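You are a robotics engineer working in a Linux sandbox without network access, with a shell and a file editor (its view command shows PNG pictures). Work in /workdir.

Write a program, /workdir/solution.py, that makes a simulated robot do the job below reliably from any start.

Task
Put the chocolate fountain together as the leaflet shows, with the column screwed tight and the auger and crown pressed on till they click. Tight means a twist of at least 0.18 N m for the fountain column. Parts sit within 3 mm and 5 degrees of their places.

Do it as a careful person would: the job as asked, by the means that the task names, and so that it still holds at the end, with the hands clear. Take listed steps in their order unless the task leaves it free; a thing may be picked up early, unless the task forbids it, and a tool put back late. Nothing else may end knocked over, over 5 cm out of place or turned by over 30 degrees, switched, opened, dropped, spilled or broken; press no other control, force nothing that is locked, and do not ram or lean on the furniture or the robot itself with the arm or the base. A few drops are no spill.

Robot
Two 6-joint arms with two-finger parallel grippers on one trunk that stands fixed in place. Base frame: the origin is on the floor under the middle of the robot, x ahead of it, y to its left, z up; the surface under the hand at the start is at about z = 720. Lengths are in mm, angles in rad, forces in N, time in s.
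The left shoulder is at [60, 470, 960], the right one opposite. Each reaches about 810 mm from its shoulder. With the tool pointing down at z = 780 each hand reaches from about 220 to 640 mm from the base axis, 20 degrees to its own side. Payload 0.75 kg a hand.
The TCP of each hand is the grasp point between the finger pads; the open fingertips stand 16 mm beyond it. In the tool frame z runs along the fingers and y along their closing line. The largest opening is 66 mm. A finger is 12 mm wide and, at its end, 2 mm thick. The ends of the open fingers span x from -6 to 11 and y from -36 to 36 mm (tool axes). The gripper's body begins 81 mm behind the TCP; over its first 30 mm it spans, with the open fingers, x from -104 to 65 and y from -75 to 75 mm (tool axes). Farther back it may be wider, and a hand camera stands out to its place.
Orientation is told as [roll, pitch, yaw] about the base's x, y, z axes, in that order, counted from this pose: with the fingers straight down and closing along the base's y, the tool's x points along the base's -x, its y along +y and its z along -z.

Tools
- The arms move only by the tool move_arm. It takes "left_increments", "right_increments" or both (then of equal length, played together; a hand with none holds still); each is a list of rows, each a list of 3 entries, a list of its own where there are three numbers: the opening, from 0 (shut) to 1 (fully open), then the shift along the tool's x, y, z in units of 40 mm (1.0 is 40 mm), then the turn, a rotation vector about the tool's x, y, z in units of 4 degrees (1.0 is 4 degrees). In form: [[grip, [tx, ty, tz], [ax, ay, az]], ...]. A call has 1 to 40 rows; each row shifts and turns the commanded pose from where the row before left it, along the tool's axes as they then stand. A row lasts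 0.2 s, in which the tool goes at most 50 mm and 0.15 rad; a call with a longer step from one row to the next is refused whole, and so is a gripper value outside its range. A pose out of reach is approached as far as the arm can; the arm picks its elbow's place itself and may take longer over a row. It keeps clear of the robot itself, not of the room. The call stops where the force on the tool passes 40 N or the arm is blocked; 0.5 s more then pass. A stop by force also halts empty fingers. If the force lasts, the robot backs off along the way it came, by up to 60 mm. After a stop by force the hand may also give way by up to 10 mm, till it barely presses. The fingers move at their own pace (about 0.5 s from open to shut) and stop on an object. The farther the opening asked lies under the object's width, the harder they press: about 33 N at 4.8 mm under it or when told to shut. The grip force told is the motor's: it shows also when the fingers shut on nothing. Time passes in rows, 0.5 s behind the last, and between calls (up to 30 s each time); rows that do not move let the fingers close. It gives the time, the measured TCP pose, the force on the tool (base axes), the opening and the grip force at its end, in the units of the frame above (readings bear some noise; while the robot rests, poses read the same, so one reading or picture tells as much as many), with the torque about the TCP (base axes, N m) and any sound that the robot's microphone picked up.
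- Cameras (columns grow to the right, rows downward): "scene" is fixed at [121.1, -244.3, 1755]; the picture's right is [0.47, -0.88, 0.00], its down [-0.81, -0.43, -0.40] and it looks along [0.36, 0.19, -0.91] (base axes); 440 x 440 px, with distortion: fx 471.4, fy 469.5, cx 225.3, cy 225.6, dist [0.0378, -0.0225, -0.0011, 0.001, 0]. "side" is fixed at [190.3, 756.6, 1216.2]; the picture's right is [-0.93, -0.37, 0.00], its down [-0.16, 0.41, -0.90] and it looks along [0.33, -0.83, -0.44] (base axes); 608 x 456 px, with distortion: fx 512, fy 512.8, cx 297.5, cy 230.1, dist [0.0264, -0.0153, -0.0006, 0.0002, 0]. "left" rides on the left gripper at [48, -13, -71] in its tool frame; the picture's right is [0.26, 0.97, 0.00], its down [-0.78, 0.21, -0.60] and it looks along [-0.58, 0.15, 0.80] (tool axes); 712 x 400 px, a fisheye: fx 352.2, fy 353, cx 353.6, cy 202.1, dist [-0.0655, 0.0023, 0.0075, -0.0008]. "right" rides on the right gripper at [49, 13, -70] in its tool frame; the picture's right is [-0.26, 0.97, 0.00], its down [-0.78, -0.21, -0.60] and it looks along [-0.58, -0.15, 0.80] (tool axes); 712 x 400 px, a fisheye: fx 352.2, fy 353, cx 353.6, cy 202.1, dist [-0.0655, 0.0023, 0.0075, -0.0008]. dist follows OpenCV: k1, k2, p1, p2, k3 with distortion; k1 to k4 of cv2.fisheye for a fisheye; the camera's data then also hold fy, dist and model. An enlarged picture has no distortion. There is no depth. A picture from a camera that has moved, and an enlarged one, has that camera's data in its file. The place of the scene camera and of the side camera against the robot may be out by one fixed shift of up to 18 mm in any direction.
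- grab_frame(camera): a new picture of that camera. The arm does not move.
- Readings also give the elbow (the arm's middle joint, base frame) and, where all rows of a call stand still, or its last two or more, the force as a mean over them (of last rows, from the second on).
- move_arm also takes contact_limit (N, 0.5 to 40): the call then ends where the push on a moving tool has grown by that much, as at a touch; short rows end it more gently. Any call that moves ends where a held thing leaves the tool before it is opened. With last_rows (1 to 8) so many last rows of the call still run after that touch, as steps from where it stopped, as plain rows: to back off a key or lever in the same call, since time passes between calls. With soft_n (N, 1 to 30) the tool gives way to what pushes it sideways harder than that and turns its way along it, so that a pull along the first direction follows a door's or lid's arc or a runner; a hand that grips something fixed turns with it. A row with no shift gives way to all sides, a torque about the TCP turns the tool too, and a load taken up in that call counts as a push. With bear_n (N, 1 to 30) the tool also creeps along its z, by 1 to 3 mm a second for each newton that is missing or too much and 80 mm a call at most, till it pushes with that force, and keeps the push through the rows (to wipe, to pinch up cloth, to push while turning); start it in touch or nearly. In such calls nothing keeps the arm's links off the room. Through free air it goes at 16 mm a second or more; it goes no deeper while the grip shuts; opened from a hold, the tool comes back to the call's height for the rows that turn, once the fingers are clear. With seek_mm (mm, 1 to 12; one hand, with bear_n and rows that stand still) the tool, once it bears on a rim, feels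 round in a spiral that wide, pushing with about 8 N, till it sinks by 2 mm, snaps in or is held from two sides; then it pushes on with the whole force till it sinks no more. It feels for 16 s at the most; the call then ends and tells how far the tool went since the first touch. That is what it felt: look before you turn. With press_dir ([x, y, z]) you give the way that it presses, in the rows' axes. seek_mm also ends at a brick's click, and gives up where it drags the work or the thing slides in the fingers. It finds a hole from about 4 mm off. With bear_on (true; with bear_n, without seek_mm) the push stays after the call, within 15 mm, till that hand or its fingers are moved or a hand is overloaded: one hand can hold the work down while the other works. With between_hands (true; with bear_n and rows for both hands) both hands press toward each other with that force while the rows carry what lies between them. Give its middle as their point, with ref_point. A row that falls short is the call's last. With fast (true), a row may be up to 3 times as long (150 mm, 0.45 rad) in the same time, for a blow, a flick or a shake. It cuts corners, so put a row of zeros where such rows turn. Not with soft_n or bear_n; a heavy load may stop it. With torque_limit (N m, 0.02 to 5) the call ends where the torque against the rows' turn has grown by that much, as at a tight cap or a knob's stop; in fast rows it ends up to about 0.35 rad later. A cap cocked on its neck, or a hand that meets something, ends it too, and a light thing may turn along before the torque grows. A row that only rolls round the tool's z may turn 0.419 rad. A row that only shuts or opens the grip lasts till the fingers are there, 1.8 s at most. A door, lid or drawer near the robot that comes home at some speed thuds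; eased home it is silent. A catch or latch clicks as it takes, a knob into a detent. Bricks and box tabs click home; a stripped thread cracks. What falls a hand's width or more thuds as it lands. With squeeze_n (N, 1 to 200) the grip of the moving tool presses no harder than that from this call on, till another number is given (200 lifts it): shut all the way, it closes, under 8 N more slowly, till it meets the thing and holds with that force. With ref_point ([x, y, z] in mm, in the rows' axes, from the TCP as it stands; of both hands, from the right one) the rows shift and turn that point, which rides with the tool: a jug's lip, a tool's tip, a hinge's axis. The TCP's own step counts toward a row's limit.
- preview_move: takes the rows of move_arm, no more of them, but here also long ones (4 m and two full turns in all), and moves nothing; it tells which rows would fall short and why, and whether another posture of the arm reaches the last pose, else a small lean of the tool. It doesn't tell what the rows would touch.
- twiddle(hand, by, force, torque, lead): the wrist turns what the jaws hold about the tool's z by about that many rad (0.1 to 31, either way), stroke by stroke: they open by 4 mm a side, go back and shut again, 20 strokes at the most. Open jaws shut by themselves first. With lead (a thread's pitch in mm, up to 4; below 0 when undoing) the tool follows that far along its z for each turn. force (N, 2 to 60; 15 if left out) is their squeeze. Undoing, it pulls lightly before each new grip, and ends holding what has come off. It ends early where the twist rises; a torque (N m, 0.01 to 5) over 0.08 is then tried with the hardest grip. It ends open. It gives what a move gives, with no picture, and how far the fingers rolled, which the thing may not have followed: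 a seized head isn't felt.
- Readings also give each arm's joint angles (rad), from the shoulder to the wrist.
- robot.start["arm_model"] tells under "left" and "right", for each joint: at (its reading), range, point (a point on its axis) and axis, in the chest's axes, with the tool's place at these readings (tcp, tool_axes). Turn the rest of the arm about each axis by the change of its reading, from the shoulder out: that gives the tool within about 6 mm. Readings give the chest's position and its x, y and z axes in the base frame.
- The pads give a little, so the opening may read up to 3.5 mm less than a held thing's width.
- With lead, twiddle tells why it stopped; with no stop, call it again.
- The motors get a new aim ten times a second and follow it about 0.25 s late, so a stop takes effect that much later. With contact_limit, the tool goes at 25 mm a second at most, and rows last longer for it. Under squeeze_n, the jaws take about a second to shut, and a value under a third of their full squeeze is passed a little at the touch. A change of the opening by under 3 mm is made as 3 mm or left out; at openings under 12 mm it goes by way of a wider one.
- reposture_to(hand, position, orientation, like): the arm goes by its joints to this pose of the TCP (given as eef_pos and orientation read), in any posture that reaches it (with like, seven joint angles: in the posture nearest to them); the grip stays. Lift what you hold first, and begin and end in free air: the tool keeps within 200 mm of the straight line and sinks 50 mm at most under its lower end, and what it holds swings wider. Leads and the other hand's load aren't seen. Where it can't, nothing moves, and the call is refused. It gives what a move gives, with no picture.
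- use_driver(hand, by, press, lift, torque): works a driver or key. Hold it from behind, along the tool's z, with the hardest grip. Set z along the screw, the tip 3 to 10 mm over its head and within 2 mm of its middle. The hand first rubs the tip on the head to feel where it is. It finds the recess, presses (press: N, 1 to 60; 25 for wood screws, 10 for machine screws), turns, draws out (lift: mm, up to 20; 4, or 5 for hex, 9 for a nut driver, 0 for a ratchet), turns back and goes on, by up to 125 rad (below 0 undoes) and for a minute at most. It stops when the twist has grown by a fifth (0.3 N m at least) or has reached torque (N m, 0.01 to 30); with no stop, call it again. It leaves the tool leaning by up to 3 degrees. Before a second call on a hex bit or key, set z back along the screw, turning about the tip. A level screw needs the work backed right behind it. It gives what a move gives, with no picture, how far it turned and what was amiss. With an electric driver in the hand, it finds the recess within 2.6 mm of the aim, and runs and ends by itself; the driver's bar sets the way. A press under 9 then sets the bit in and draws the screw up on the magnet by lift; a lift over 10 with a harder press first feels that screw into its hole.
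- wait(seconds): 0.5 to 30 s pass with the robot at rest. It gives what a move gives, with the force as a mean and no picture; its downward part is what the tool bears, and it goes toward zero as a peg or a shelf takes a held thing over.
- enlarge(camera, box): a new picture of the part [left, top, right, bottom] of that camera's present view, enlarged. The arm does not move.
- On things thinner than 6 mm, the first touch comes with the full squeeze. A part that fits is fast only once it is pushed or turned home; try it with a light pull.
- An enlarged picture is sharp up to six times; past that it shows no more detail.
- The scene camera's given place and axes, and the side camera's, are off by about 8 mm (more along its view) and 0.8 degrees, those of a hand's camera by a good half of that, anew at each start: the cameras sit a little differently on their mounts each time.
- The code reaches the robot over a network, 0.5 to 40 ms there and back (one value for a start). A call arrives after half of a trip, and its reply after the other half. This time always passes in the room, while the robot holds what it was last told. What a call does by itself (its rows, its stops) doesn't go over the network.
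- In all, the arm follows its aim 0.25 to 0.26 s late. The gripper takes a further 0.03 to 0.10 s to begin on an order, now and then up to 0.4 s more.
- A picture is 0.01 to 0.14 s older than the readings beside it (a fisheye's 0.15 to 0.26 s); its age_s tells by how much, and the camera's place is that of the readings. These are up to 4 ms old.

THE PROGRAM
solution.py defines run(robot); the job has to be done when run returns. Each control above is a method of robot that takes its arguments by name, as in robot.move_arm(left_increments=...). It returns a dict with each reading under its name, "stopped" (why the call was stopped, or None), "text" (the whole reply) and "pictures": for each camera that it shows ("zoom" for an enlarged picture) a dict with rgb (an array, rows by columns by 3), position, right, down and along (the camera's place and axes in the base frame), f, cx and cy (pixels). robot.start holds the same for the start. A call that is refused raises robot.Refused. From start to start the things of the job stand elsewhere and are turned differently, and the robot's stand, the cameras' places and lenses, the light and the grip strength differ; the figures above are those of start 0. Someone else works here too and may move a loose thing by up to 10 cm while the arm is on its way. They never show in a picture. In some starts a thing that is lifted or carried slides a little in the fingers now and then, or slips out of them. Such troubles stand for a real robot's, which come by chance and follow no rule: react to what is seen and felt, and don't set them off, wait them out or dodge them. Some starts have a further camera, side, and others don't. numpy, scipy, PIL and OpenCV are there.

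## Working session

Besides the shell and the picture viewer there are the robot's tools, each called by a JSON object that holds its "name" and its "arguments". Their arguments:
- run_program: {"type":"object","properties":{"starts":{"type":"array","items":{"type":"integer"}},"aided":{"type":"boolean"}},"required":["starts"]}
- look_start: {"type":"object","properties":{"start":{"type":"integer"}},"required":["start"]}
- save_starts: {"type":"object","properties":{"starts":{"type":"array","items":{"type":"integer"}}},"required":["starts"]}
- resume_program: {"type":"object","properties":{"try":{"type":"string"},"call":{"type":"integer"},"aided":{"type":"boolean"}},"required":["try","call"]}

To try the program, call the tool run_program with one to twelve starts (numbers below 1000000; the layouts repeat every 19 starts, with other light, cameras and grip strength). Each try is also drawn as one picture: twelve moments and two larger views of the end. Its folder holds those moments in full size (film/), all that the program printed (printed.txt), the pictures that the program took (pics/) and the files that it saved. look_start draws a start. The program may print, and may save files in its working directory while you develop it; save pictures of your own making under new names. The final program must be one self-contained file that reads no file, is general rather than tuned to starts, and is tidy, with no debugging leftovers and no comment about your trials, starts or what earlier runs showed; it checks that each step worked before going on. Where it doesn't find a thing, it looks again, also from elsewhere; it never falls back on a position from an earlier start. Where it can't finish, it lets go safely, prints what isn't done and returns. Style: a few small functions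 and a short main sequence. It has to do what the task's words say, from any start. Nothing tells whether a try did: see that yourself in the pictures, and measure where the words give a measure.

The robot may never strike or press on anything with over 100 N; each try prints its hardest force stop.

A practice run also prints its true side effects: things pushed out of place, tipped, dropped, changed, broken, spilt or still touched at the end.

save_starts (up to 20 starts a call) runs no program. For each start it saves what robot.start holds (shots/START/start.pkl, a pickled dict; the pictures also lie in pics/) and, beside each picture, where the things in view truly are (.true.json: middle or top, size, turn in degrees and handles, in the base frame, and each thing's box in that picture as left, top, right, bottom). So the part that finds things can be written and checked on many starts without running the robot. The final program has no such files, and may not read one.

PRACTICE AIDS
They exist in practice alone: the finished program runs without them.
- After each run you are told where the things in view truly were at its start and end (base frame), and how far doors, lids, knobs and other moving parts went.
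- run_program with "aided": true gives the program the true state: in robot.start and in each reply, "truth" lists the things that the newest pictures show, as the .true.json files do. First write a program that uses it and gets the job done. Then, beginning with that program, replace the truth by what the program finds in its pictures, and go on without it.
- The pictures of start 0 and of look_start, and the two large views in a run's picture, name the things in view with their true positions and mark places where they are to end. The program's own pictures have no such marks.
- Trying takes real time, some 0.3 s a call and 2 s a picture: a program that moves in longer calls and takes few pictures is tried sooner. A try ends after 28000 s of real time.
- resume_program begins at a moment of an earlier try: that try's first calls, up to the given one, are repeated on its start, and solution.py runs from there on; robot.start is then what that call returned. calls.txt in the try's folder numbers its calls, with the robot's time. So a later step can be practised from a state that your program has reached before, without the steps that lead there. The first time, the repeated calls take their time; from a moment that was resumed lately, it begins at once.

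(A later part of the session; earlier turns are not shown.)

```bash
cd /workdir && cat src/p1_geometry.py src/p2_vision.py
```

```text
"""Assemble the chocolate fountain: basin, auger, column, three tiers and crown, in that order.

The parts are found by fitting their outlines to the scene camera's pictures. Each arm is then
calibrated against them with its hand camera, which also guides every grasp and every fit.
Lengths are in mm, angles in rad, and poses are 4 x 4 matrices (or stacks of them).
"""
from collections import namedtuple
from contextlib import suppress
from copy import copy

import cv2
import numpy as np
from numpy.linalg import inv, norm
from scipy.linalg import block_diag
from scipy.spatial import cKDTree
from scipy.spatial.transform import Rotation

TABLE = 720.0
DEG = np.pi / 180


class Mishap(Exception):
    """A step did not go as planned; it may be tried again after a fresh look."""


# ---------------------------------------------------------------- geometry

def twist(x):
    """The pose made of the shift x[:3] and the rotation vector x[3:]."""
    x = np.asarray(x, float)
    pose = np.zeros(x.shape[:-1] + (4, 4))
    turns = Rotation.from_rotvec(x[..., 3:].reshape(-1, 3)).as_matrix()
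    pose[..., :3, :3] = turns.reshape(x.shape[:-1] + (3, 3))
    pose[..., :3, 3] = x[..., :3]
    pose[..., 3, 3] = 1
    return pose


def untwist(pose):
    return np.r_[pose[:3, 3], Rotation.from_matrix(pose[:3, :3]).as_rotvec()]


def vector(*parts):
    return np.stack(np.broadcast_arrays(*parts), -1).astype(float)


def shift(x=0, y=0, z=0):
    return twist(vector(x, y, z, 0, 0, 0))


def turn(x=0, y=0, z=0):
    return twist(vector(0, 0, 0, x, y, z))


def apply(pose, points):
    return points @ np.swapaxes(pose[..., :3, :3], -1, -2) + pose[..., None, :3, 3]


def nudged(pose, x, pivot):
    """The pose moved by the twist x about a pivot."""
    return shift(*pivot) @ twist(x) @ (inv(shift(*pivot)) @ pose)


def lean(pose):
    """The angle between a pose's z axis and the vertical."""
    return np.arccos(np.clip(pose[..., 2, 2], -1, 1))


def unit(v):
    return v / (norm(v, axis=-1, keepdims=True) + 1e-12)


def around(count):
    return np.arange(count) * 2 * np.pi / count


def circle(radius, height, angles):
    return vector(radius * np.cos(angles), radius * np.sin(angles), height)


def segment(a, b, count):
    """Points and tangents along a straight edge."""
    a, b = np.asarray(a, float), np.asarray(b, float)
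    return a + np.linspace(.1, .9, count)[:, None] * (b - a), np.tile(unit(b - a), (count, 1))


def joined(edges):
    return tuple(np.vstack(part) for part in zip(*edges))


# ---------------------------------------------------------------- shapes

class Shape:
    """A turned part. Its section is a list of (radius, height, marks): 'o' marks a corner that
    shows as a circle, 'u' one that does from underneath; '|', 'p' and 'd' the start of a face whose contour
    shows, that is pale, or dark. Its play is how far it may well sit off the fountain's axis."""

    def __init__(self, section, play=0):
        self.section, self.play = section, play
        self.corners = np.array([corner[:2] for corner in section], float)
        self.radius, self.height = self.corners.max(0)
        middles = (self.corners + np.roll(self.corners, -1, 0)) / 2
        self.skin = [(tone, circle(*middle, around(12))) for middle, corner in zip(middles, section)
                     for tone in ('pale', 'dark') if tone[0] in corner[2]]

    def middle(self, pose):
        return pose[..., :3, 3] + pose[..., :3, 2] * self.height / 2

    def spun(self, pose, change, angle):
        """The pose after a change; the angle about its own axis makes no difference."""
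        return change @ pose

    def hides(self, points, eye):
        """Which points this part hides from the eye (both in its own frame)."""
        radius, height = self.corners.T
        rise = np.roll(height, -1) - height
        rise[rise == 0] = .02
        slope = (np.roll(radius, -1) - radius) / rise
        ray, length = unit(eye - points), norm(eye - points, axis=1, keepdims=True)
        start, growth = radius + slope * (points[:, 2:] - height), slope * ray[:, 2:]
        a = (ray[:, :2] ** 2).sum(1, keepdims=True) - growth ** 2
        b = (points[:, :2] * ray[:, :2]).sum(1, keepdims=True) - start * growth
        c = (points[:, :2] ** 2).sum(1, keepdims=True) - start ** 2
        with np.errstate(all='ignore'):
            hit = (-b + np.multiply.outer([1, -1], np.sqrt(b * b - a * c))) / a
            share = (points[:, 2:] + hit * ray[:, 2:] - height) / rise
        return ((hit > .7) & (hit < length) & (share >= 0) & (share <= 1)).any((0, 2))

    def outline(self, eye):
        """Points and tangents of the edges that show from the eye."""
        edges = []
        for (r, z, marks), (r2, z2) in zip(self.section, np.roll(self.corners, -1, 0)):
            if 'o' in marks or 'u' in marks and eye[2] < z:
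                angles = around(int(np.clip(2.5 * r, 10, 200)))
                edges.append((circle(r, z, angles), circle(1, 0, angles + np.pi / 2)))
            if '|' in marks:
                graze = (r + (r2 - r) / (z2 - z) * (eye[2] - z)) / (norm(eye[:2]) + 1e-9)
                for side in (1, -1) if abs(graze) < 1 else ():
                    angle = np.arctan2(eye[1], eye[0]) + side * np.arccos(graze)
                    edges.append(segment(circle(r, z, angle), circle(r2, z2, angle),
                                         2 + int(abs(z2 - z) / 2)))
        points, tangents = joined(edges)
        seen = ~self.hides(points, eye)
        return points[seen], tangents[seen]

    def sketch(self, eye):
        """The outline as it shows in a coarse picture."""
        return self.outline(eye)


class Auger(Shape):
    """A rod that shows its socket, its tip and the edges of its spiral."""
    PITCH, FLIGHT, SOCKET, SPIRAL_END = 12.5, 2.0, 19.0, 104.2

    def spun(self, pose, change, angle):
        """The pose after a change, spun so that only the angle, and no shift along it, moves the spiral."""
        along = (inv(pose) @ change @ pose)[..., 2, 3]
        return change @ pose @ turn(z=angle + 2 * np.pi * along / self.PITCH)

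    def sketch(self, eye):
        return super().outline(eye)

    def outline(self, eye):
        points, tangents = self.sketch(eye)
        ends = (points[:, 2] < self.SOCKET) | (points[:, 2] > self.SPIRAL_END)
        edges = [(points[ends], tangents[ends])] * 2
        facing = np.arctan2(eye[1], eye[0])
        front = facing + np.linspace(-1.3, 1.3, 20)
        edges.append((circle(self.radius, self.SOCKET, front), circle(1, 0, front + np.pi / 2)))
        heights = np.arange(self.SOCKET + 2, self.SPIRAL_END, .7)
        angles = 2 * np.pi * heights / self.PITCH
        near = (np.cos(angles - facing) > -.1) | (heights > self.SPIRAL_END - self.PITCH)
        along = unit(circle(self.radius, self.PITCH / 2 / np.pi, angles[near] + np.pi / 2))
        for face in (0, self.FLIGHT):
            edges.append((circle(self.radius, heights[near] + face, angles[near]), along))
        return joined(edges)


class Peg(Shape):
    """The drying peg's square block; its tone is that of the auger which stands on it."""
    HALF, TOP = 30.0, 14.0

    def __init__(self):
        super().__init__([(0, 0, ''), (40, 0, ''), (40, 13, ''), (4, 13, ''), (4, 27, ''), (0, 27, '')])
        self.skin = [('pale', circle(3, height, around(12))) for height in (35, 70, 110)]

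    def outline(self, eye):
        corners = circle(self.HALF * 2 ** .5, self.TOP, around(4) + np.pi / 4)
        return joined(segment(a, b, 25) for a, b in zip(corners, np.roll(corners, 1, 0)))


class Fingers:
    """The two fingers as the hand camera sees them, in the tool frame."""

    def __init__(self, opening):
        self.half = opening / 2 - .15

    def corners(self, side, back):
        """A finger's far inner and near outer corner, so far back from its tip."""
        return ([-1.87 - .356 * back, side * (self.half + .099 * back), 16 - back],
                [7.87 + .199 * back, side * (self.half + 2.15 + .443 * back), 16 - back])

    def outline(self, eye):
        edges = []
        for side in (1, -1):
            tip, root = self.corners(side, 0), self.corners(side, 30)
            edges += [segment(tip[0], [7.87, side * self.half, 16], 14),
                      segment(tip[0], root[0], 25), segment(tip[1], root[1], 25)]
        return joined(edges)

    def hulls(self):
        """The corners of each finger's blade and knuckle."""
        for side in (1, -1):
            knuckle = [[32, side * (self.half + wide), z] for wide in (4, 22) for z in (-47, -60)]
            yield np.array([*self.corners(side, 0), *self.corners(side, 95)])
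            yield np.array([*self.corners(side, 42), *self.corners(side, 95), *knuckle])


def tier(rim, bore):
    return Shape([(rim - 2, 0, ''), (rim, 0, 'u'), (rim, 2, 'o|p'), (bore + 4, 18, 'o|'),
                  (bore + 4, 31, 'o'), (bore, 31, 'o'), (bore + .2, 13.8, 'o')], play=.5)


SHAPES = {
    'base': Shape([
        (0, 0, ''), (74, 0, ''), (73.4, 8, '|'), (67.2, 53, 'd'), (63, 57.5, ''), (60, 57.5, ''),
        (60, 60, 'op'), (13.8, 60, 'o|'), (13.8, 74, ''), (12.4, 76, 'o'), (3.9, 76, '|'),
        (3.9, 87, ''), (2, 90, 'o'), (0, 90, '')]),
    'basin': Shape([
        (14.6, 0, 'o'), (67, 0, 'o|'), (84, 35.8, 'o'), (81, 35.8, 'p'), (65, 3.6, 'p'),
        (14.6, 3.6, 'o')], play=.7),
    'peg': Peg(),
    'auger': Auger([
        (4.3, 0, ''), (10.4, 0, 'o|'), (10.5, 104, ''), (4, 104, '|p'), (4, 109, '|'), (2, 112, 'o'),
        (0, 112, 'p'), (0, 60, 'p'), (0, 15, 'p'), (4.3, 15, '')]),
    'column': Shape([
        (18, 0, 'o'), (23.8, .5, 'o|'), (24, 47.8, 'o'), (21, 48, '|'), (21, 75.9, 'o'), (18, 76, '|'),
        (18, 102, 'o'), (15, 102, '|'), (14.9, 132, 'o'), (11.8, 132, 'od'), (12, 90, 'd'), (12, 50, 'd'),
        (14, 5, '')]),
    'large tier': tier(61, 21.5),
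    'middle tier': tier(49, 18.5),
    'small tier': tier(38, 15.5),
    'crown': Shape([
        (15.5, 0, ''), (18.6, 0, 'o|'), (18.6, 10, '|d'), (25.4, 16, 'o|'), (25.4, 24.1, 'o'),
        (22.7, 24.1, 'od'), (12.1, 9.4, 'o'), (12.1, 8, ''), (15.5, 8, '')]),
}
# ---------------------------------------------------------------- pictures

SEEN, SURE = .52, .75          # shares of an outline that match where a part is seen, and beyond doubt


def camera_pose(data):
    pose = shift(*data['position'])
    axes = np.column_stack([data['right'], data['down'], data['along']])
    pose[:3, :3] = Rotation.from_matrix(axes).as_matrix()
    return pose


def sample(image, pixels):
    """The image's values at a 2-D array of pixel places; zero outside it."""
    return cv2.remap(image, np.float32(pixels), None, cv2.INTER_LINEAR)


class Picture:
    """An enlarged, undistorted picture of some points, taken by the named camera from its pose."""

    def __init__(self, robot, name, camera, points):
        self.camera, self.view = camera, inv(camera)
        box = self.box(robot.start['pictures'][name], apply(self.view, points))
        self.load(robot.enlarge(camera=name, box=box)['pictures']['zoom'])

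    @staticmethod
    def box(lens, points):
        flat = points[:, :2] / np.maximum(points[:, 2:], 1)
        flat = np.clip([flat.min(0), flat.max(0)], -1.25, 1.25)
        if lens['model'] == 'fisheye':
            angle = np.arctan(norm(abs(flat).max(0)))
            flat *= angle * np.polyval([*lens['dist'][::-1], 1], angle ** 2) / np.tan(angle)
        size = np.array(lens['rgb'].shape[1::-1])
        low, high = flat * lens['f'] + [lens['cx'], lens['cy']]
        low = np.clip(low, 0, size - 40)
        return [int(v) for v in (*low, *np.clip(high, low + 40, size))]

    def load(self, data):
        self.rgb, self.focal, self.centre = data['rgb'], data['f'], np.array([data['cx'], data['cy']])
        self.lab = cv2.GaussianBlur(cv2.cvtColor(np.float32(self.rgb / 255), cv2.COLOR_RGB2Lab), (0, 0), 1)
        self.open = np.ones(self.rgb.shape[:2], np.float32)
        gx, gy = cv2.Sobel(self.lab, -1, 1, 0) / 8, cv2.Sobel(self.lab, -1, 0, 1) / 8
        xx, xy, yy = (gx * gx).sum(2), (gx * gy).sum(2), (gy * gy).sum(2)
        self.faint = max(.5, 2.2 * np.sqrt(np.percentile(xx + yy, 40)))
        self.grain = np.dstack([xx - yy, 2 * xy]) / np.float32(xx + yy + 4 * self.faint ** 2)[..., None]
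        self.sharp = np.sqrt(xx + yy) > 1.4 * cv2.blur(np.sqrt(xx + yy), (7, 7))
        r, g, b = np.moveaxis(cv2.GaussianBlur(np.float32(self.rgb), (0, 0), .7), 2, 0)
        table = (g > .68 * r) & (b < .75 * g) & (r > 100)
        self.light = np.median(np.r_[g[table], [170] * 999])
        self.tones = {'pale': np.float32((b > .6 * r) & (g > .78 * r) & (g > .55 * self.light)),
                      'dark': np.float32((g < .75 * self.light) & (r > g) & (r > b)), 'table': np.float32(table)}

    def project(self, points):
        return points[..., :2] / np.maximum(points[..., 2:], 1) * self.focal + self.centre

    def values(self, image, points):
        """What an image like this picture holds at a 2-D array of points in the room."""
        return sample(image, self.project(apply(self.view, points)))

    def cover(self, points):
        """Leave out what lies behind the convex body with these corners."""
        hull = cv2.convexHull(np.int32(self.project(points)))
        cv2.fillConvexPoly(self.open, hull, 0)
        cv2.polylines(self.open, [hull], True, 0, 9)

    def likeness(self, shape, poses):
        """For each pose, the share of a part's skin at which the picture has the right tone."""
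        return np.mean([sample(self.tones[tone], self.project(apply(poses, points)))
                        for tone, points in shape.skin], axis=(0, 2))

    def edges(self, pose, points, tangents):
        """Where outline points fall in the picture, and their normals there."""
        pixels = self.project(apply(pose, points))
        ahead = self.project(apply(pose, points + .1 * tangents)) - pixels
        return pixels, unit(ahead)[..., ::-1] * [1, -1]

    def smoothed(self, blur):
        return cv2.GaussianBlur(self.grain * self.open[..., None], (0, 0), blur)

    def agreement(self, grain, poses, points, tangents):
        """For each pose and point, how well the picture's edges run along the outline."""
        pixels, normals = self.edges(poses, points, tangents)
        nx, ny = np.moveaxis(normals, -1, 0)
        return (sample(grain, pixels) * vector(nx * nx - ny * ny, 2 * nx * ny)).sum(-1)

    def scores(self, shape, poses):
        """How well a part matches at each of some poses that lie close together: by its tone,
        by its outline, and by another tone on both sides of it."""
        scores = self.likeness(shape, poses)
        scores[scores < .5] = 0
        poses = poses[scores > 0]
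        if len(poses):
            eye = inv(poses[len(poses) // 2])[:3, 3]
            points, tangents = shape.sketch(eye)
            stride, angle = 1 + len(points) // 90, np.arctan2(eye[1], eye[0])
            beside = np.vstack([circle(shape.radius + 7, np.linspace(0, shape.height, 4), angle + side)
                                for side in (-np.pi / 2, np.pi / 2)])
            same = sample(self.tones[shape.skin[-1][0]], self.project(apply(poses, beside))).mean(1)
            scores[scores > 0] *= (1 - .6 * same) * self.agreement(
                self.grain, poses, points[::stride], tangents[::stride]).mean(1)
        return scores

    def strays(self, parts):
        """The smoothed grain of those edges that are sharp, and are no circles of these (shape, pose)."""
        for shape, pose in parts:
            rings = self.project(apply(self.view @ pose, circle(*shape.corners.T[..., None], around(90))))
            cv2.polylines(self.open, np.int32(rings.round()), True, 0, 5)
        self.open *= self.sharp
        return self.smoothed(4)

    def traces(self, strays, shape, poses):
        """Like scores, where the tone tells little: how much of the outline lies near stray edges."""
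        points, tangents = shape.outline(inv(poses[len(poses) // 2])[:3, 3])
        stride = 1 + len(points) // 90
        agreement = self.agreement(strays, poses, points[::stride], tangents[::stride])
        return self.likeness(shape, poses) * np.sqrt(np.clip(4 * agreement - .05, 0, .4)).mean(1)

    def nearest_edges(self, pixels, normals, reach):
        """How far along each normal the likeliest sharp edge lies, and whether there is one."""
        steps = np.arange(-2 * reach - 2.75, 2 * reach + 2.8, .125)
        rays = pixels[:, None] + steps[:, None] * normals[:, None]
        aside = normals[:, None, ::-1] * [2, -2]
        values = sum(sample(self.lab, rays + k * aside) for k in (-1, 0, 1)) / 3
        slope, steps = norm(values[:, 12:] - values[:, :-12], axis=2) / 1.5, steps[7:-7]
        inner, least = slope[:, 1:-1], np.maximum(self.faint, 1.5 * slope.min(1, keepdims=True))
        peaks = (inner >= slope[:, 2:]) & (inner > slope[:, :-2]) & (inner > least) & (abs(steps) < 2 * reach)
        worth = np.sqrt(inner * peaks) * np.exp(-(steps / reach) ** 2 / 2)
        return steps[worth.argmax(1)], worth.max(1) > 0


def outlines(things, others=()):
    """The outline of each (shape, pose in the camera's frame), less what the rest hide."""
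    result = []
    for shape, pose in things:
        points, tangents = shape.outline(inv(pose)[:3, 3])
        seen = np.ones(len(points), bool)
        for other, place in (*things, *others):
            if other is not shape:
                seen &= ~other.hides(apply(inv(place) @ pose, points), inv(place)[:3, 3])
        result.append((points[seen], tangents[seen]))
    return result


def exposure(picture, shape, pose, others):
    """The share of a part's outline that the other (shape, pose) leave in view."""
    part, *others = [(shape, picture.view @ pose) for shape, pose in ((shape, pose), *others)]
    return len(outlines([part], others)[0][0]) / len(outlines([part])[0][0])


def best_few(shape, batches, count, apart):
    """Out of batches of (poses, scores), the few best poses that lie apart, in place or by that angle."""
    found = [(scores.max(), poses[scores.argmax()]) for poses, scores in batches]
    for _ in range(count):
        score, best = max(found, key=lambda item: item[0], default=(0, None))
        if score > .08:
            yield best
            found = [item for item in found if norm(shape.middle(item[1]) - shape.middle(best)) > 25
                     or item[1][:3, 2] @ best[:3, 2] < np.cos(apart)]


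def search(picture, scene, count, others):
    """Rough fits, best first: a cloud of guesses is bred toward those that match the edges."""
    random = np.random.default_rng(0)
    guesses = random.normal(size=(3000, count)) * random.uniform(.2, 1.4, (3000, 1))
    best = np.zeros((1, count))
    for blur in (7, 5, 3.5, 2.5, 1.7, 1.2):
        grain, score = picture.smoothed(blur), 0
        edges = outlines(scene(best[0]), others)
        stride = 1 + sum(len(points) for points, _ in edges) // 250
        for (_, poses), (points, tangents) in zip(scene(guesses), edges):
            if len(points):
                score += picture.agreement(grain, poses, points[::stride], tangents[::stride]).sum(1)
        best = guesses[np.argsort((guesses ** 2).sum(1) / blur / 2 - score)[:30]]
        pairs = best[random.integers(30, size=(3, 800))]
        guesses = np.vstack([best, pairs[0] + (pairs[1] - pairs[2]) * random.uniform(0, .7, (800, 1))
                             + random.normal(size=(800, count)) * .01 * blur])
    return best


def refine(picture, scene, x, others):
    """Gauss-Newton on the distances from the outlines to the picture's edges, which are
    counted in pixels or, where those are finer, in quarter millimetres."""
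    prior = np.eye(len(x))
    for reach in (4, 3, 2, 2, 1.3, 1.3, 1):
        slopes, gaps, shown = [np.zeros((0, len(x)))], [np.zeros(0)], 0
        for (_, poses), edge in zip(scene(x + np.vstack([0 * x, 1e-3 * prior])), outlines(scene(x), others)):
            if len(edge[0]):
                pixels, normals = picture.edges(poses, *edge)
                grain = np.clip(.25 * picture.focal / apply(poses[0], edge[0])[:, 2:], 1, 4)
                gap, found = picture.nearest_edges(pixels[0], normals[0] * grain, reach)
                visible = sample(picture.open, pixels[:1])[0] > .99
                slopes.append(((pixels[1:] - pixels[0]) * normals[0] / grain).sum(2).T[found & visible] / 1e-3)
                gaps.append(gap[found & visible])
                shown += visible.sum()
        slopes, gaps, step = np.vstack(slopes), np.concatenate(gaps), 0 * x
        for _ in range(5):
            weighted = slopes.T / (1 + ((gaps - slopes @ step) / (.5 * reach)) ** 2) / 2 ** 2
            spread = inv(weighted @ slopes + prior)
            step = spread @ (weighted @ gaps - x)
        x = x + step
    return x, spread, (abs(gaps - slopes @ step) < 1).sum() / max(shown, 30) - .004 * x @ x


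def fit(picture, scene, mean, covariance, others=()):
    """Fit the numbers x for which scene(x), a list of (shape, pose in the camera's frame), matches
    the picture. Gives x, its covariance and the match: the share of the visible outline that
    lies on edges, less a little for an unlikely x."""
    root = np.linalg.cholesky(covariance)

    def whitened(x):
        return scene(mean + x @ root.T)

    starts = [0 * mean, *search(picture, whitened, len(mean), others)[[0, 12]]]
    x, spread, match = max((refine(picture, whitened, x, others) for x in starts), key=lambda result: result[2])
    return mean + root @ x, root @ spread @ root.T, match


def fit_parts(picture, parts, pivot, doubts, others=()):
    """How a group of (shape, pose) has to move to match the picture, and how well it then does.
    The doubts are twists about the pivot by which it may well be out, one a row."""
    loose = [shape for shape, _ in parts[1:] if shape.play]

    def scene(x):
        change = nudged(np.eye(4), x[..., :6], pivot)
        aside = {shape: shift(x[..., 7 + 2 * k], x[..., 8 + 2 * k]) for k, shape in enumerate(loose)}
        return [(shape, picture.view @ shape.spun(pose @ aside.get(shape, np.eye(4)), change, x[..., 6]))
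                for shape, pose in parts]

    covariance = block_diag(doubts.T @ doubts, 2.5 ** 2, *(np.eye(2) * shape.play ** 2 for shape in loose))
    x, _, match = fit(picture, scene, np.zeros(len(covariance)), covariance,
                      [(shape, picture.view @ pose) for shape, pose in others])
    return nudged(np.eye(4), x[:6], pivot), match


def cage(shape, pose, margin):
    """Points that enclose a part with a margin."""
    return apply(pose, np.vstack([circle(shape.radius + margin, z, around(12))
                                  for z in (-margin / 2, shape.height + margin / 2)]))
```

```bash
cd /workdir && cat src/p3_arm.py src/p4_bench.py
```

```text
# ---------------------------------------------------------------- the arms

UPPER_ARM, FOREARM, HAND, CRANK = 305.86, 300.0, 199.75, .196
TOOL_DOWN = turn(y=np.pi)
FULL_OPENING = 66.0
FINGER_BALLS = [(0, 1, 14, 2.5), (6, 1, 14, 2.5), (3, 3, 7, 6), (2, 6, -2, 9), (-6, 10, -16, 11), (10, 10, -16, 11),
                (-15, 18, -38, 15), (16, 18, -38, 15), (0, 18, -62, 16)]
HAND_BALLS = [(0, -56, -92, 26), (0, -20, -98, 22), (0, 20, -98, 22), (0, 56, -92, 26), (52, 13, -77, 17),
              (-92, 0, -122, 29), (-55, 0, -132, 20), (0, 0, -130, 36), (0, 0, -170, 36)]
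TRUNK_EDGE = (135, 855)          # x and z of the upper front edge of the robot's trunk
STIFFNESS = np.array([250, 250, 280, 80, 150, 10]) * 1e3          # N mm per rad
# How far the arm's foot (3 shifts, 2 tilts), its 6 joint zeros and its camera's mount may be out.
ARM_DOUBT = np.r_[14, 14, 3, np.array([.5, .5, 1.5, .6, .8, 3, 2, 3]) * DEG, 5, 4, 8, [.4 * DEG] * 3]


def links(q):
    """Elbow, wrist and tool pose, from the shoulder, for the joint angles q."""
    waist, shoulder, elbow, roll, bend, spin = np.moveaxis(np.asarray(q, float), -1, 0)
    at_elbow = turn(z=waist) @ turn(y=shoulder + CRANK) @ shift(z=UPPER_ARM)
    at_wrist = at_elbow @ turn(y=elbow - CRANK) @ shift(z=FOREARM)
    tool = at_wrist @ turn(z=roll) @ turn(y=bend) @ turn(z=spin) @ shift(z=HAND)
    return at_elbow[..., :3, 3], at_wrist[..., :3, 3], tool


def joint_angles(tool):
    """The inverse of links(); a pose out of reach gives the stretched arm."""
    x, y, z = np.moveaxis(tool[..., :3, 3] - HAND * tool[..., :3, 2], -1, 0)
    fold = np.arccos(np.clip((x * x + y * y + z * z - UPPER_ARM ** 2 - FOREARM ** 2)
                             / (2 * UPPER_ARM * FOREARM), -1, 1))
    waist = np.arctan2(y, x)
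    upper = np.arctan2(np.hypot(x, y), z) - np.arctan2(FOREARM * np.sin(fold), UPPER_ARM + FOREARM * np.cos(fold))
    m = turn(y=-upper - fold) @ turn(z=-waist) @ tool
    return vector(waist, upper - CRANK, fold + CRANK, np.arctan2(m[..., 1, 2], m[..., 0, 2]),
                  lean(m), np.arctan2(m[..., 2, 1], -m[..., 2, 0]))


def strain(q):
    """How awkward a posture is: near 0 at ease, infinite at a joint's limit or a singularity."""
    low, high = [-1.7, -1.2, .42, -2.2, .2, -2.85], [1.7, 1.21, 2.85, 2.2, 2.1, 2.85]
    room = np.minimum(q - low, high - q) / [.2, .15, .4, 1.2, .4, .6]
    cost = (np.clip(1 - room, 0, None) ** 2).sum(-1) + .1 * q[..., 3] ** 2 + .03 * q[..., 5] ** 2
    return np.where((room > 0).all(-1), cost, np.inf)


def jacobian(q, point=(0, 0, 0)):
    """How a point of the tool moves with each joint, as 6 rows."""
    places = apply(links(q + 1e-4 * np.eye(7, 6))[2], np.array([point], float))[:, 0]
    return (places[:6] - places[6]) / 1e-4


def wind_up(q, force, point=(0, 0, 0)):
    """By how much the joints' commands have to lead for a point of the tool to press down with this force."""
    return jacobian(q, point) @ [0, 0, -force] / STIFFNESS


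def play_limits(q):
    """How far each joint rests past its command after turning forward, and after turning back."""
    reach = abs(jacobian(q)[1, 2]) / 1e3
    return (np.array([-3, 8 * reach, -2, -3, -4, -3]) / 1e3,
            np.array([3, 48 * reach, 15, 3, 6, 3]) / 1e3)


def between(a, b, pace):
    """Postures from a to b, a left out, in which the tool goes at most pace mm at a time."""
    tools = links(np.linspace(a, b, 21))[2]
    steps = inv(tools[:-1]) @ tools[1:]
    longest = max(norm(steps[:, :3, 3], axis=1).max(),
                  300 * Rotation.from_matrix(steps[:, :3, :3]).magnitude().max())
    return list(np.linspace(a, b, 2 + int(20 * longest / pace))[1:])


class Arm:
    """One arm: its calibrated model, and moves that allow for its soft, sticky joints."""

    def __init__(self, robot, name):
        self.robot, self.name, self.reading = robot, name, robot.start
        self.side = 1 if name == 'right' else -1
        self.shoulder = shift(*np.add(robot.start['chest position'], robot.start['arm_model'][name]['point'][1]))
        self.mount = inv(self.read_pose()) @ camera_pose(robot.start['pictures'][name])
        self.error, self.doubt, self.calibrated = 0 * ARM_DOUBT, np.diag(ARM_DOUBT ** 2), False
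        self.grip, self.clicked = 1.0, False
        self.load, self.held = None, None        # the name of the part in the hand, and its pose in the tool frame
        self.rest = np.array([-1.2 * self.side, -.4, 1.8, 0, 1.6, 0])
        self.restart(np.zeros(6))

    def read_pose(self):
        pose = shift(*self.reading[self.name + '_eef_pos'])
        pose[:3, :3] = Rotation.from_euler('xyz', self.reading[self.name + '_orientation']).as_matrix()
        return pose @ TOOL_DOWN

    @property
    def q(self):
        """The joint readings, worked out from the tool's pose, which is told more finely."""
        return joint_angles(inv(self.shoulder) @ self.read_pose())

    @property
    def opening(self):
        return self.reading[self.name + '_opening']

    @property
    def resistance(self):
        """The torque (N m) against turning clockwise, from the motors' reading and the last joint's wind-up."""
        share, sprung = -self.tool()[2, 2], (self.commanded - self.q)[5] * STIFFNESS[5] / 1e3
        return (self.reading[self.name + '_moment'][2] + share * sprung) / (1 + share ** 2)

    @property
    def load_pose(self):
        return self.tool() @ self.held

    def foot(self, error):
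        return self.shoulder @ twist(error[..., :6] * [1, 1, 1, 1, 1, 0])

    def tool(self, q=None, error=None):
        """Where the tool truly is, now or at the joint readings q."""
        q, error = self.q if q is None else q, self.error if error is None else error
        return self.foot(error) @ links(q + error[..., 5:11])[2]

    def eye(self, error=None):
        """The hand camera's true pose in the tool frame."""
        return twist((self.error if error is None else error)[..., 11:17]) @ self.mount

    @property
    def camera(self):
        return self.tool() @ self.eye()

    def solve(self, tool):
        """The joint readings at which the tool truly has this pose."""
        return joint_angles(inv(self.foot(self.error)) @ tool) - self.error[5:11]

    def restart(self, lag):
        """Take up from a command that the joints are past by this lag."""
        self.command, self.aim = self.shoulder @ links(self.q - lag)[2], self.q
        self.lag, self.trim, self.push = lag, np.zeros(6), 0

    @property
    def commanded(self):
        return joint_angles(inv(self.shoulder) @ self.command)

    def take_stock(self):
        """Count further moves from where the joints have come to rest."""
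        self.aim, self.trim = self.q, self.commanded + self.lag - self.q

    def call(self, control, **arguments):
        """Use a control of the robot, and listen for a click. A stop or a refusal is a mishap."""
        try:
            self.reading = getattr(self.robot, control)(**arguments)
            self.clicked |= any(sound in (self.reading.get('heard') or '') for sound in ('snap', 'click'))
            trouble = self.reading['stopped']
        except self.robot.Refused as refusal:
            trouble = f'refused: {refusal}'
        if trouble:
            self.restart(np.zeros(6))
            raise Mishap(trouble)

    def send(self, postures):
        """Command these postures, one a row."""
        rows, fell_short = [], False
        for pose in self.shoulder @ links(postures)[2]:
            x = untwist(inv(self.command) @ pose)
            x /= max(1, norm(x[:3]) / 49, norm(x[3:]) / .148)
            rows.append([self.grip, (x[:3] / 40).tolist(), (x[3:] / (4 * DEG)).tolist()])
            self.command = self.command @ twist(x)
        for first in range(0, len(rows), 40):
            self.call('move_arm', **{self.name + '_increments': rows[first:first + 40]})
            fell_short |= 'out of reach' in self.reading['text']
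        if fell_short:
            self.restart(self.lag)

    def follow(self, waypoints, pace=30):
        """Go through these postures, leading each joint by its play."""
        commands = []
        for waypoint in waypoints:
            for q in between(self.aim, waypoint, pace):
                self.lag = np.clip(self.lag - 12 * (q - self.aim), *play_limits(q))
                self.aim = q
                commands.append(q - self.lag + self.trim + wind_up(q, self.push))
        self.send(commands + commands[-1:])

    def glide(self, tool, pace=10):
        """Take the tool straight to this pose."""
        start = self.tool(self.aim)
        step = inv(start) @ tool
        shares = np.linspace(0, 1, 2 + int(norm(step[:3, 3]) / 15))[1:]
        self.follow(self.solve(start @ twist(np.outer(shares, untwist(step)))), pace)

    def nudge(self, step):
        """Shift the command by a small step."""
        self.send([joint_angles(inv(self.shoulder) @ shift(*step) @ self.command)])

    def outward(self, place):
        return unit((place - self.shoulder[:3, 3]) * [1, 1, 0])

    def sink(self, goal, slack):
        """Lower the held part to the goal in short steps, steering it back when it strays by more
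        than the slack, till it is there or is held up. Gives how far it stays above the goal.
        It is hardly steered outward, since the elbow sticks when it has to turn back."""
        outward, heights = self.outward(goal), [np.inf] * 12
        axes = np.array([outward, np.cross([0, 0, 1], outward), [0, 0, 1]])
        while True:
            off, trail = axes @ (self.load_pose[:3, 3] - goal), axes @ (self.read_pose() - self.command)[:3, 3]
            borne = self.reading[self.name + '_ft_force'][2]
            held_up = borne > 15 or heights[-5 if borne > 7 else -12] - off[2] < 2
            if off[2] < 0 or held_up:
                break
            heights.append(off[2])
            along, aside, _ = .7 * (np.clip(off, -slack, slack) - off)
            if abs(aside) > .25:
                aside += np.sign(aside) * np.clip(.8 + np.sign(aside) * trail[1], 0, 2)
            self.nudge([np.clip(along, -2, .4), np.clip(aside, -3, 3), -2] @ axes)
        if held_up:
            self.nudge([0, 0, 6])
        self.take_stock()
        return off[2]

    def bear(self, force, point=(0, 0, 0)):
        """Make a point of the tool press down with this force, slowly."""
        more, self.push = force - self.push, force
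        ramp = np.r_[np.linspace(0, 1, 2 + int(abs(more) / 3))[1:], 1]
        self.send(self.commanded + np.outer(ramp, wind_up(self.q, more, point)))

    def close_in(self, tool):
        """Bring the open hand along itself to this pose, taking out its miss on the way."""
        for short, pace in ((30, 8), (14, 4), (0, 4)):
            self.take_stock()
            self.glide(tool @ shift(z=-short), pace)

    def set_opening(self, width):
        self.grip = float(np.clip(width / FULL_OPENING, 0, 1))
        self.call('move_arm', **{self.name + '_increments': [[self.grip, [0, 0, 0], [0, 0, 0]]] * 3})

    def picture(self, points):
        """A picture of these points with the arm at rest; the fingers are left out."""
        self.call('wait', seconds=.5)
        picture = Picture(self.robot, self.name, self.camera, points)
        self.cover_fingers(picture)
        return picture

    def cover_fingers(self, picture):
        for hull in Fingers(self.opening).hulls():
            picture.cover(apply(inv(self.eye()), hull))

    def limbs(self):
        """Corners that enclose the upper arm, the forearm, and each ball of the hand."""
        joints = apply(self.foot(self.error), np.array([(0, 0, 0), *links(self.q)[:2]]))
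        for centres, radius in ((joints[:2], 50), (joints[1:], 42), *zip(*self.bulk(self.q, self.opening))):
            yield (centres[..., None, :] + circle(radius, 0, around(8))).reshape(-1, 3)

    def bulk(self, q, opening):
        """Centres and radii of balls that stand for the forearm and hand at the postures q."""
        balls = np.array([(x, side * y, z, r, side) for side in (1, -1) for x, y, z, r in FINGER_BALLS]
                         + [(x, self.side * y, z, r, 0) for x, y, z, r in HAND_BALLS], float)
        centres = balls[:, :3] + np.multiply.outer(opening / 2, vector(0, balls[:, 4], 0))
        elbow, wrist, tool = links(q + self.error[5:11])
        forearm = np.stack([wrist + share * (elbow - wrist) for share in (0, .15, .3, .5)], -2)
        centres = np.concatenate([apply(tool, centres), forearm], -2)
        return apply(self.foot(self.error), centres), np.r_[balls[:, 3], 38, 38, 38, 32]

    def trunk_room(self, centres, radii):
        """How much nearer to its trunk the robot would let these balls come."""
        beyond = np.clip((centres - self.error[:3])[..., ::2] - TRUNK_EDGE, 0, None)
        return (norm(beyond, axis=-1) - radii).min(-1) - 35
# ---------------------------------------------------------------- the table and what is on it

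# The height of each part's place over the underside of the base.
SEATS = {'base': 0, 'basin': 60, 'auger': 76, 'column': 63.6,
         'large tier': 97.6, 'middle tier': 125.6, 'small tier': 151.6, 'crown': 187.2}
THREAD, THREAD_PITCH = 6.0, 3.0
LANDMARKS = ('base', 'basin', 'large tier', 'middle tier', 'small tier')
# The ways a part can rest on the table, as the lean of its axis in degrees.
RESTING = {'auger': [0, 90], 'column': [96.1, 0], 'large tier': [0, 180], 'middle tier': [0, 180],
           'small tier': [0, 180, 123], 'crown': [0, 180, 67]}


def resting(name, degrees):
    """The pose of a part that rests on the table with its middle over the origin."""
    shape, angle = SHAPES[name], degrees * DEG
    lowest = (shape.corners @ [-np.sin(angle), np.cos(angle)]).min()
    return shift(-np.sin(angle) * shape.height / 2, 0, TABLE - lowest) @ turn(y=angle)


def grid(xs, ys):
    return np.stack(np.meshgrid(xs, ys, indexing='ij'), -1)


def surface(shape):
    """Points all over a part, about 6 mm apart."""
    rings = np.vstack([np.linspace(a, b, 1 + int(norm(b - a) / 6), endpoint=False)
                       for a, b in zip(shape.corners, np.roll(shape.corners, -1, 0))])
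    return np.vstack([circle(r, z, around(1 + int(r))) for r, z in rings])


def wide_picture(observer, x=0, y=0, half=9):
    """A picture of a square part of an observer's view, given by the slopes of its rays."""
    return observer.picture(apply(observer.camera, np.array([[x - half, y - half, 1], [x + half, y + half, 1]])))


class Bench:
    """What is known of the table: the parts' poses, the free room and the clutter.
    Like an arm it is an observer, with a camera (the scene's) and pictures."""
    CELLS = grid(np.arange(180., 900, 5), np.arange(-800., 800, 5))

    def __init__(self, robot):
        self.robot, self.arms = robot, [Arm(robot, 'right'), Arm(robot, 'left')]
        self.camera, self.levelled = camera_pose(robot.start['pictures']['scene']), False
        self.poses, self.built, self.lost = {}, ['base'], []
        self.thread = THREAD          # how far the column has yet to be screwed down
< truncated lines 307-340 >
...  & (taken.query(middles, distance_upper_bound=30)[0] > 25))
            if likely.any():
                yield spots[likely], 1 + 2 * last.values(changed, middles[None, likely])[0]

    def guesses(self, picture, name):
        """Likely poses of a part: where it was, where it belongs, and the best few in a wide picture
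        for each way that it can rest."""
        shape, raised = SHAPES[name], shift(z=SEATS[name] if name == self.fountain else 0)
        if name in self.poses:
            yield self.poses[name]
        if name in self.poses and name == self.due:
            yield self.seat(name)
        if name == 'auger':
            yield from (peg @ shift(z=Peg.TOP) for peg in self.guesses(picture, 'peg'))
        for degrees in RESTING.get(name, [0]):
            headings = turn(z=around(48)[:48 if degrees % 180 else 12 if name == 'peg' else 1])
            rests, stride = raised @ headings @ resting(name, degrees), min(len(headings), 3)
            batches = ((poses, picture.scores(shape, picture.view @ poses) * weights[::stride])
                       for spots, weights in self.likely_spots(picture, name, rests[0])
                       for poses in spots[::stride] @ rests[:, None])
            yield from best_few(shape, batches, 3, 127 * DEG)

    def tumbles(self, name):
        """Likely poses of a part that has fallen into the basin."""
        shape, picture = SHAPES[name], self.picture(apply(self.seat('column'), circle(135, 45, around(12))))
        strays = picture.strays(self.parts(self.built))
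        offsets = grid(*[np.arange(-84, 85, 4)] * 2).reshape(-1, 2)
        spots = shift(*(self.poses['base'][:2, 3] + offsets[norm(offsets, axis=1) > 18]).T, SEATS['column'])
        lying = (spots @ turn(z=heading) @ resting(name, degrees)
                 for degrees in ((70, 80, 90, 100, 110) if name == 'auger' else range(0, 181, 10))
                 for heading in around(1 + int(47 * np.sin(degrees * DEG))))
        batches = ((poses, picture.traces(strays, shape, picture.view @ poses)) for poses in lying)
        return best_few(shape, batches, 12, 20 * DEG)

    def examine(self, observer, name, guess):
        """Look closely at a guess. Gives how well it matches, and the pose of the part or of all built parts."""
        shape, group = SHAPES[name], {name: guess}
        if name == 'basin' and name in self.built:
            group = {part: shift(*(guess - self.seat(name))[:3, 3]) @ self.seat(part) for part in self.built}
        picture, middle = observer.picture(cage(shape, guess, 22)), shape.middle(guess)
        depth = unit(self.camera[:3, 3] - middle) * (15 if not self.levelled else 1 if observer is self else 5)
        loose = .003 if len(group) > 1 else 1 if lean(guess) < .5 else 2.5
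        doubts = [4, 4, *np.multiply([2, .03, .03, .04], loose)]
        others = self.parts(set(self.poses) - {*group, *self.lost, 'peg', 'auger'})
        change, match = fit_parts(picture, [(SHAPES[part], pose) for part, pose in group.items()], middle,
                                  np.vstack([np.diag(doubts), np.r_[depth, 0, 0, 0]]), others)
        toned = observer is not self or picture.likeness(shape, (picture.view @ change @ guess)[None])[0] > .6
        match *= toned * min(1, 2 * exposure(picture, shape, change @ guess, others))
        return match, {part: change @ pose for part, pose in group.items()}

    def confirm(self, observer, name, guesses, least=SEEN):
        """Note the pose of a part, or of the fountain, by the best of some guesses. Tells whether it is seen."""
        poses = {}
        for guess in guesses:
            match, found = self.examine(observer, name, guess)
            if match > least:
                least, poses = match, found
            if match > SURE:
                break
        self.poses.update(poses)
        if name == 'auger' and poses and lean(poses[name]) < .2 and abs(poses[name][2, 3] - TABLE - Peg.TOP) < 7:
            self.poses['peg'] = poses[name] @ shift(z=-Peg.TOP)
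        return bool(poses)

    def find(self, observer, picture):
        """Look for the lost parts in an observer's wide picture."""
        for name in list(self.lost):
            if self.confirm(observer, name, self.guesses(picture, name)):
                self.lost.remove(name)

    def survey(self):
        """See with the scene camera where the fountain and the parts on the table are now."""
        placed = (self.fountain, *self.built, *(arm.load for arm in self.arms))
        names = [self.fountain] + [name for name in (*LANDMARKS, 'crown', 'column', 'auger') if name not in placed]
        self.lost = [name for name in names
                     if name not in self.poses or not self.confirm(self, name, [self.poses[name]], SURE)]
        overview = wide_picture(self)
        self.overviews = [(*self.overviews, overview)[0], overview]
        self.find(self, overview)
        if self.levelled and self.due in self.lost and self.fountain not in self.lost:
            if self.confirm(self, self.due, self.tumbles(self.due)):
                self.lost.remove(self.due)
        for x, y in grid([0, -.25, .25], [0, -.25, .25]).reshape(-1, 2):
            if self.lost:
                self.find(self, wide_picture(self, x, y, .22))
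        if not self.levelled and len(set(LANDMARKS) & set(self.poses)) >= 3:
            self.level()
        self.map_clutter(overview)

    def level(self):
        """Correct the scene camera's pose so that the upright parts stand on a level table."""
        rows, wanted = [], []
        for pose in (self.poses[name] for name in LANDMARKS if name in self.poses):
            x, y, z = pose[:3, 3]
            rows += [[1, y, 500 - x], [0, 0, 300], [0, -300, 0]]
            wanted += [TABLE - z, -300 * pose[0, 2], -300 * pose[1, 2]]
        rise, about_x, about_y = np.linalg.lstsq(np.array(rows), np.array(wanted), rcond=None)[0]
        change = nudged(np.eye(4), [0, 0, rise, about_x, about_y, 0], [500, 0, TABLE])
        self.camera, self.levelled = change @ self.camera, True
        self.poses = {name: self.bedded(name, change @ pose, self.camera) for name, pose in self.poses.items()}

    @staticmethod
    def bedded(name, pose, camera):
        """The nearest resting pose that looks the same from the camera."""
        shape, eye = SHAPES[name], camera[:3, 3]
        rests = [shift(z=TABLE + Peg.TOP)] * (name == 'auger')
        rests += [resting(name, degrees) for degrees in RESTING.get(name, [0])]
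        rest, ray = min(rests, key=lambda rest: abs(lean(rest) - lean(pose))), shape.middle(pose) - eye
        spot = eye + ray * (shape.middle(rest)[2] - eye[2]) / ray[2]
        x, y = (pose @ inv(rest))[:2, 0]
        return shift(*spot[:2]) @ turn(z=np.arctan2(y, x)) @ rest

    def map_clutter(self, overview):
        """Tell bare table from the floor and from other things, which count as 100 mm high."""
        def disc(mm):
            return cv2.getStructuringElement(cv2.MORPH_ELLIPSE, (mm // 5 * 2 + 1,) * 2)

        rgb, bare, view = np.float32(overview.rgb), overview.tones['table'], inv(self.camera)
        light = np.median(rgb[bare > 0, 0])
        for name in self.poses:
            overview.cover(apply(view, self.cloud([name])))
        pixels = overview.project(apply(view, vector(*np.moveaxis(self.CELLS, -1, 0), TABLE)))
        red, _, blue = np.moveaxis(sample(rgb, pixels), -1, 0)
        other = sample(overview.open * (1 - bare), pixels) > .5
        floor = cv2.dilate(cv2.erode(np.uint8(other & (red < .45 * light)), disc(15)), disc(25)) > 0
        marks = other & ~floor & ((red < .75 * light) | (blue > 1.15 * red))
        clutter = cv2.morphologyEx(np.uint8(other & ~floor) & cv2.dilate(np.uint8(marks), disc(25)),
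                                   cv2.MORPH_OPEN, disc(5)) > 0
        self.bare = 5 * cv2.distanceTransform(np.uint8(~floor & ~clutter & (red > 0)), cv2.DIST_L2, 5)
        spots = self.CELLS[::2, ::2][clutter[::2, ::2]]
        self.clutter = cKDTree(np.vstack([vector(*spots.T, TABLE + z) for z in range(20, 101, 20)] + [[0, 0, 0]]))

    def seat(self, name):
        """The upright pose in which a part belongs; the column's is on its thread."""
        return shift(*self.poses['base'][:3, 3]) @ shift(z=SEATS[name] + self.thread * (name == 'column'))

    def stand(self, place):
        """Note that the fountain stands at this place, with each built part on its seat."""
        self.poses['base'] = shift(*place)
        self.poses.update({name: self.seat(name) for name in self.built})

    def build_in(self, name):
        self.built.append(name)
        self.stand([*self.poses['base'][:2, 3], TABLE])

    def off_seat(self, name):
        """How far a part's middle is from where it belongs."""
        if name not in self.poses or 'base' not in self.poses:
            return np.full(3, np.inf)
        return SHAPES[name].middle(self.poses[name]) - SHAPES[name].middle(self.seat(name))

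    def sits(self, observer, name):
        """Whether a fresh look shows a part down on its seat, and level."""
        least = SEEN if name == 'column' else SURE
        if norm(self.off_seat(name)) > 25 or not self.confirm(observer, name, [self.seat(name)], least):
            return False
        off = self.off_seat(name)
        return norm(off[:2]) < 4 and -9 < off[2] < 2.5 and lean(self.poses[name]) < 4 * DEG

    def rise(self, name, pose):
        """How far a part has to rise from this pose to be well clear of what is in or around it."""
        part, others = apply(pose, surface(SHAPES[name])), self.obstacles(name).data
        near = cKDTree(part[:, :2]).query(others[:, :2], distance_upper_bound=12)[0] < 12
        return max(others[near, 2].max(initial=0) - part[:, 2].min(), 5) + 25

    def parts(self, names):
        return [(SHAPES[name], self.poses[name]) for name in names]

    def cloud(self, names):
        return np.vstack([apply(self.poses[name], surface(SHAPES[name])) for name in names] or [[0, 0, 0]])

    def obstacles(self, *but):
        return cKDTree(self.cloud([name for name in self.poses if name not in but]))


def clearance(tree, centres, radii, floor=-np.inf):
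    """For each posture, the least room (up to about 60 mm) between its balls and the points or floor."""
    distance = np.minimum(tree.query(centres, distance_upper_bound=100)[0], 100)
    return (np.minimum(distance, centres[..., 2] - floor) - radii).min(-1)


def route(bench, arm, goal, margin=20):
    """Postures that lead to the goal over whatever is in the way, as low as that allows."""
    tree, best = bench.obstacles(arm.load), (-np.inf, None)
    ends = arm.tool(np.array([arm.aim, goal]))
    for level in np.arange(ends[:, 2, 3].min(), 1150, 30):
        high = arm.solve(shift(z=np.clip(level - ends[:, 2, 3], 0, None)) @ ends)
        folded = np.clip(.45 - high[:, 2:3], 0, None) * [0, -.5, 1, 0, -.5, 0]
        stops = [arm.aim, *np.clip(high + folded, [-3, -3, 0, -3, .22, -2.9], [3, 3, 3, 3, 2.15, 2.9]), goal]
        path = np.array([arm.aim] + [q for a, b in zip(stops, stops[1:]) for q in between(a, b, 15)])
        bulk, tools = arm.bulk(path, arm.opening), arm.tool(path)
        room = np.minimum(clearance(tree, *bulk, TABLE), arm.trunk_room(*bulk) + margin)
        if arm.load:
            points = apply(tools @ arm.held, surface(SHAPES[arm.load])[::5])
            room = np.minimum(room, clearance(tree, points, 0, TABLE))
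        away = norm(tools[:, None, :3, 3] - ends[:, :3, 3], axis=2)
        spare = (room - np.minimum(margin, (room[[0, -1]] - 2 + .2 * away).min(1))).min()
        cluttered = clearance(bench.clutter, *bulk)
        spare = min(spare, cluttered.min() - min(0, cluttered[0] - 10, cluttered[-1] - 10))
        if spare >= 0:
            return stops[1:]
        best = max(best, (spare, stops[1:]), key=lambda option: option[0])
    if best[0] < -margin:
        raise Mishap(f'no free way for the {arm.name} arm')
    return best[1]


def travel(bench, arm, goal):
    arm.trim = arm.trim / 2
    arm.follow(route(bench, arm, goal), 25 if arm.load else 38)


# ---------------------------------------------------------------- calibration

def viewpoints(bench, arm):
    """Safe postures from which the hand camera sees several parts, each unlike those before it."""
    q = np.random.default_rng(0).uniform([-1.3, -.3, .8, -.7, .5, -1.6], [1.3, .9, 2.3, .7, 1.7, 1.6], (30000, 6))
    tools = arm.tool(q)
    middles = np.array([SHAPES[name].middle(bench.poses[name]) for name in LANDMARKS if name in bench.poses])
    x, y, z = np.moveaxis(apply(inv(tools @ arm.eye()), middles), -1, 0)
    seen = ((z < 480) & (abs(x) < .75 * z) & (abs(y) < .6 * z) & ((y < -.3 * z) | (abs(x) < .3 * z))).sum(1)
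    safe = (abs(tools[:, 2, 3] - 950) < 90) & (tools[:, 0, 3] > 250) & (lean(tools) > 2.3) & (seen > 0)
    q, seen = q[safe], seen[safe]
    bulk = arm.bulk(q, FULL_OPENING)
    seen *= np.minimum(clearance(bench.obstacles(), *bulk), clearance(bench.clutter, *bulk)) > 50
    seen *= bulk[0][..., 0].max(1) < middles[:, 0].max() + 100
    if np.count_nonzero(seen) < 60:
        raise Mishap(f'the {arm.name} hand has no view of the parts')
    q = q[seen >= min(np.sort(seen)[-60], 3)]
    chosen = [q[norm(q - q.mean(0), axis=1).argmin()]]
    while len(chosen) < 12:
        unlike = norm((q[:, None] - chosen) * [2, 2, 1, 1.5, 1.5, .7], axis=2).min(1)
        chosen.append(q[unlike.argmax()])
    return chosen


def learn(arm, picture, scene):
    """Improve the arm's model from one picture; scene(error) gives what should be in it."""
    count = len(arm.error)
    noise = np.diag(np.square([.4, .4, .4, .002, .002, .002]))
    x, spread, match = fit(picture, lambda x: [(shape, twist(x[..., count:]) @ pose) for shape, pose in scene(x)],
                           np.r_[arm.error, np.zeros(6)], block_diag(arm.doubt, noise))
    if match > SEEN:
        arm.error, arm.doubt = x[:count], spread[:count, :count]
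    return match > SEEN


def calibrate(bench, arm):
    """Find the hand camera's place from the fingers, and the arm's errors from views of the parts."""
    parts = [(SHAPES[name], bench.poses[name]) for name in LANDMARKS if name in bench.poses]
    mounted, views = False, 0
    for q in viewpoints(bench, arm):
        travel(bench, arm, q)
        picture = wide_picture(arm, half=.75)
        if not mounted:
            picture.open[:] = 1
            mounted = learn(arm, picture, lambda x: [(Fingers(arm.opening), inv(arm.eye(x)))])
            arm.cover_fingers(picture)
        if mounted:
            views += learn(arm, picture, lambda x: [(shape, inv(arm.tool(arm.q, x) @ arm.eye(x)) @ pose)
                                                    for shape, pose in parts])
        if views == 6:
            arm.calibrated = True
            return
    arm.error, arm.doubt = 0 * ARM_DOUBT, np.diag(ARM_DOUBT ** 2)
    raise Mishap(f'the {arm.name} arm could not be calibrated')
```

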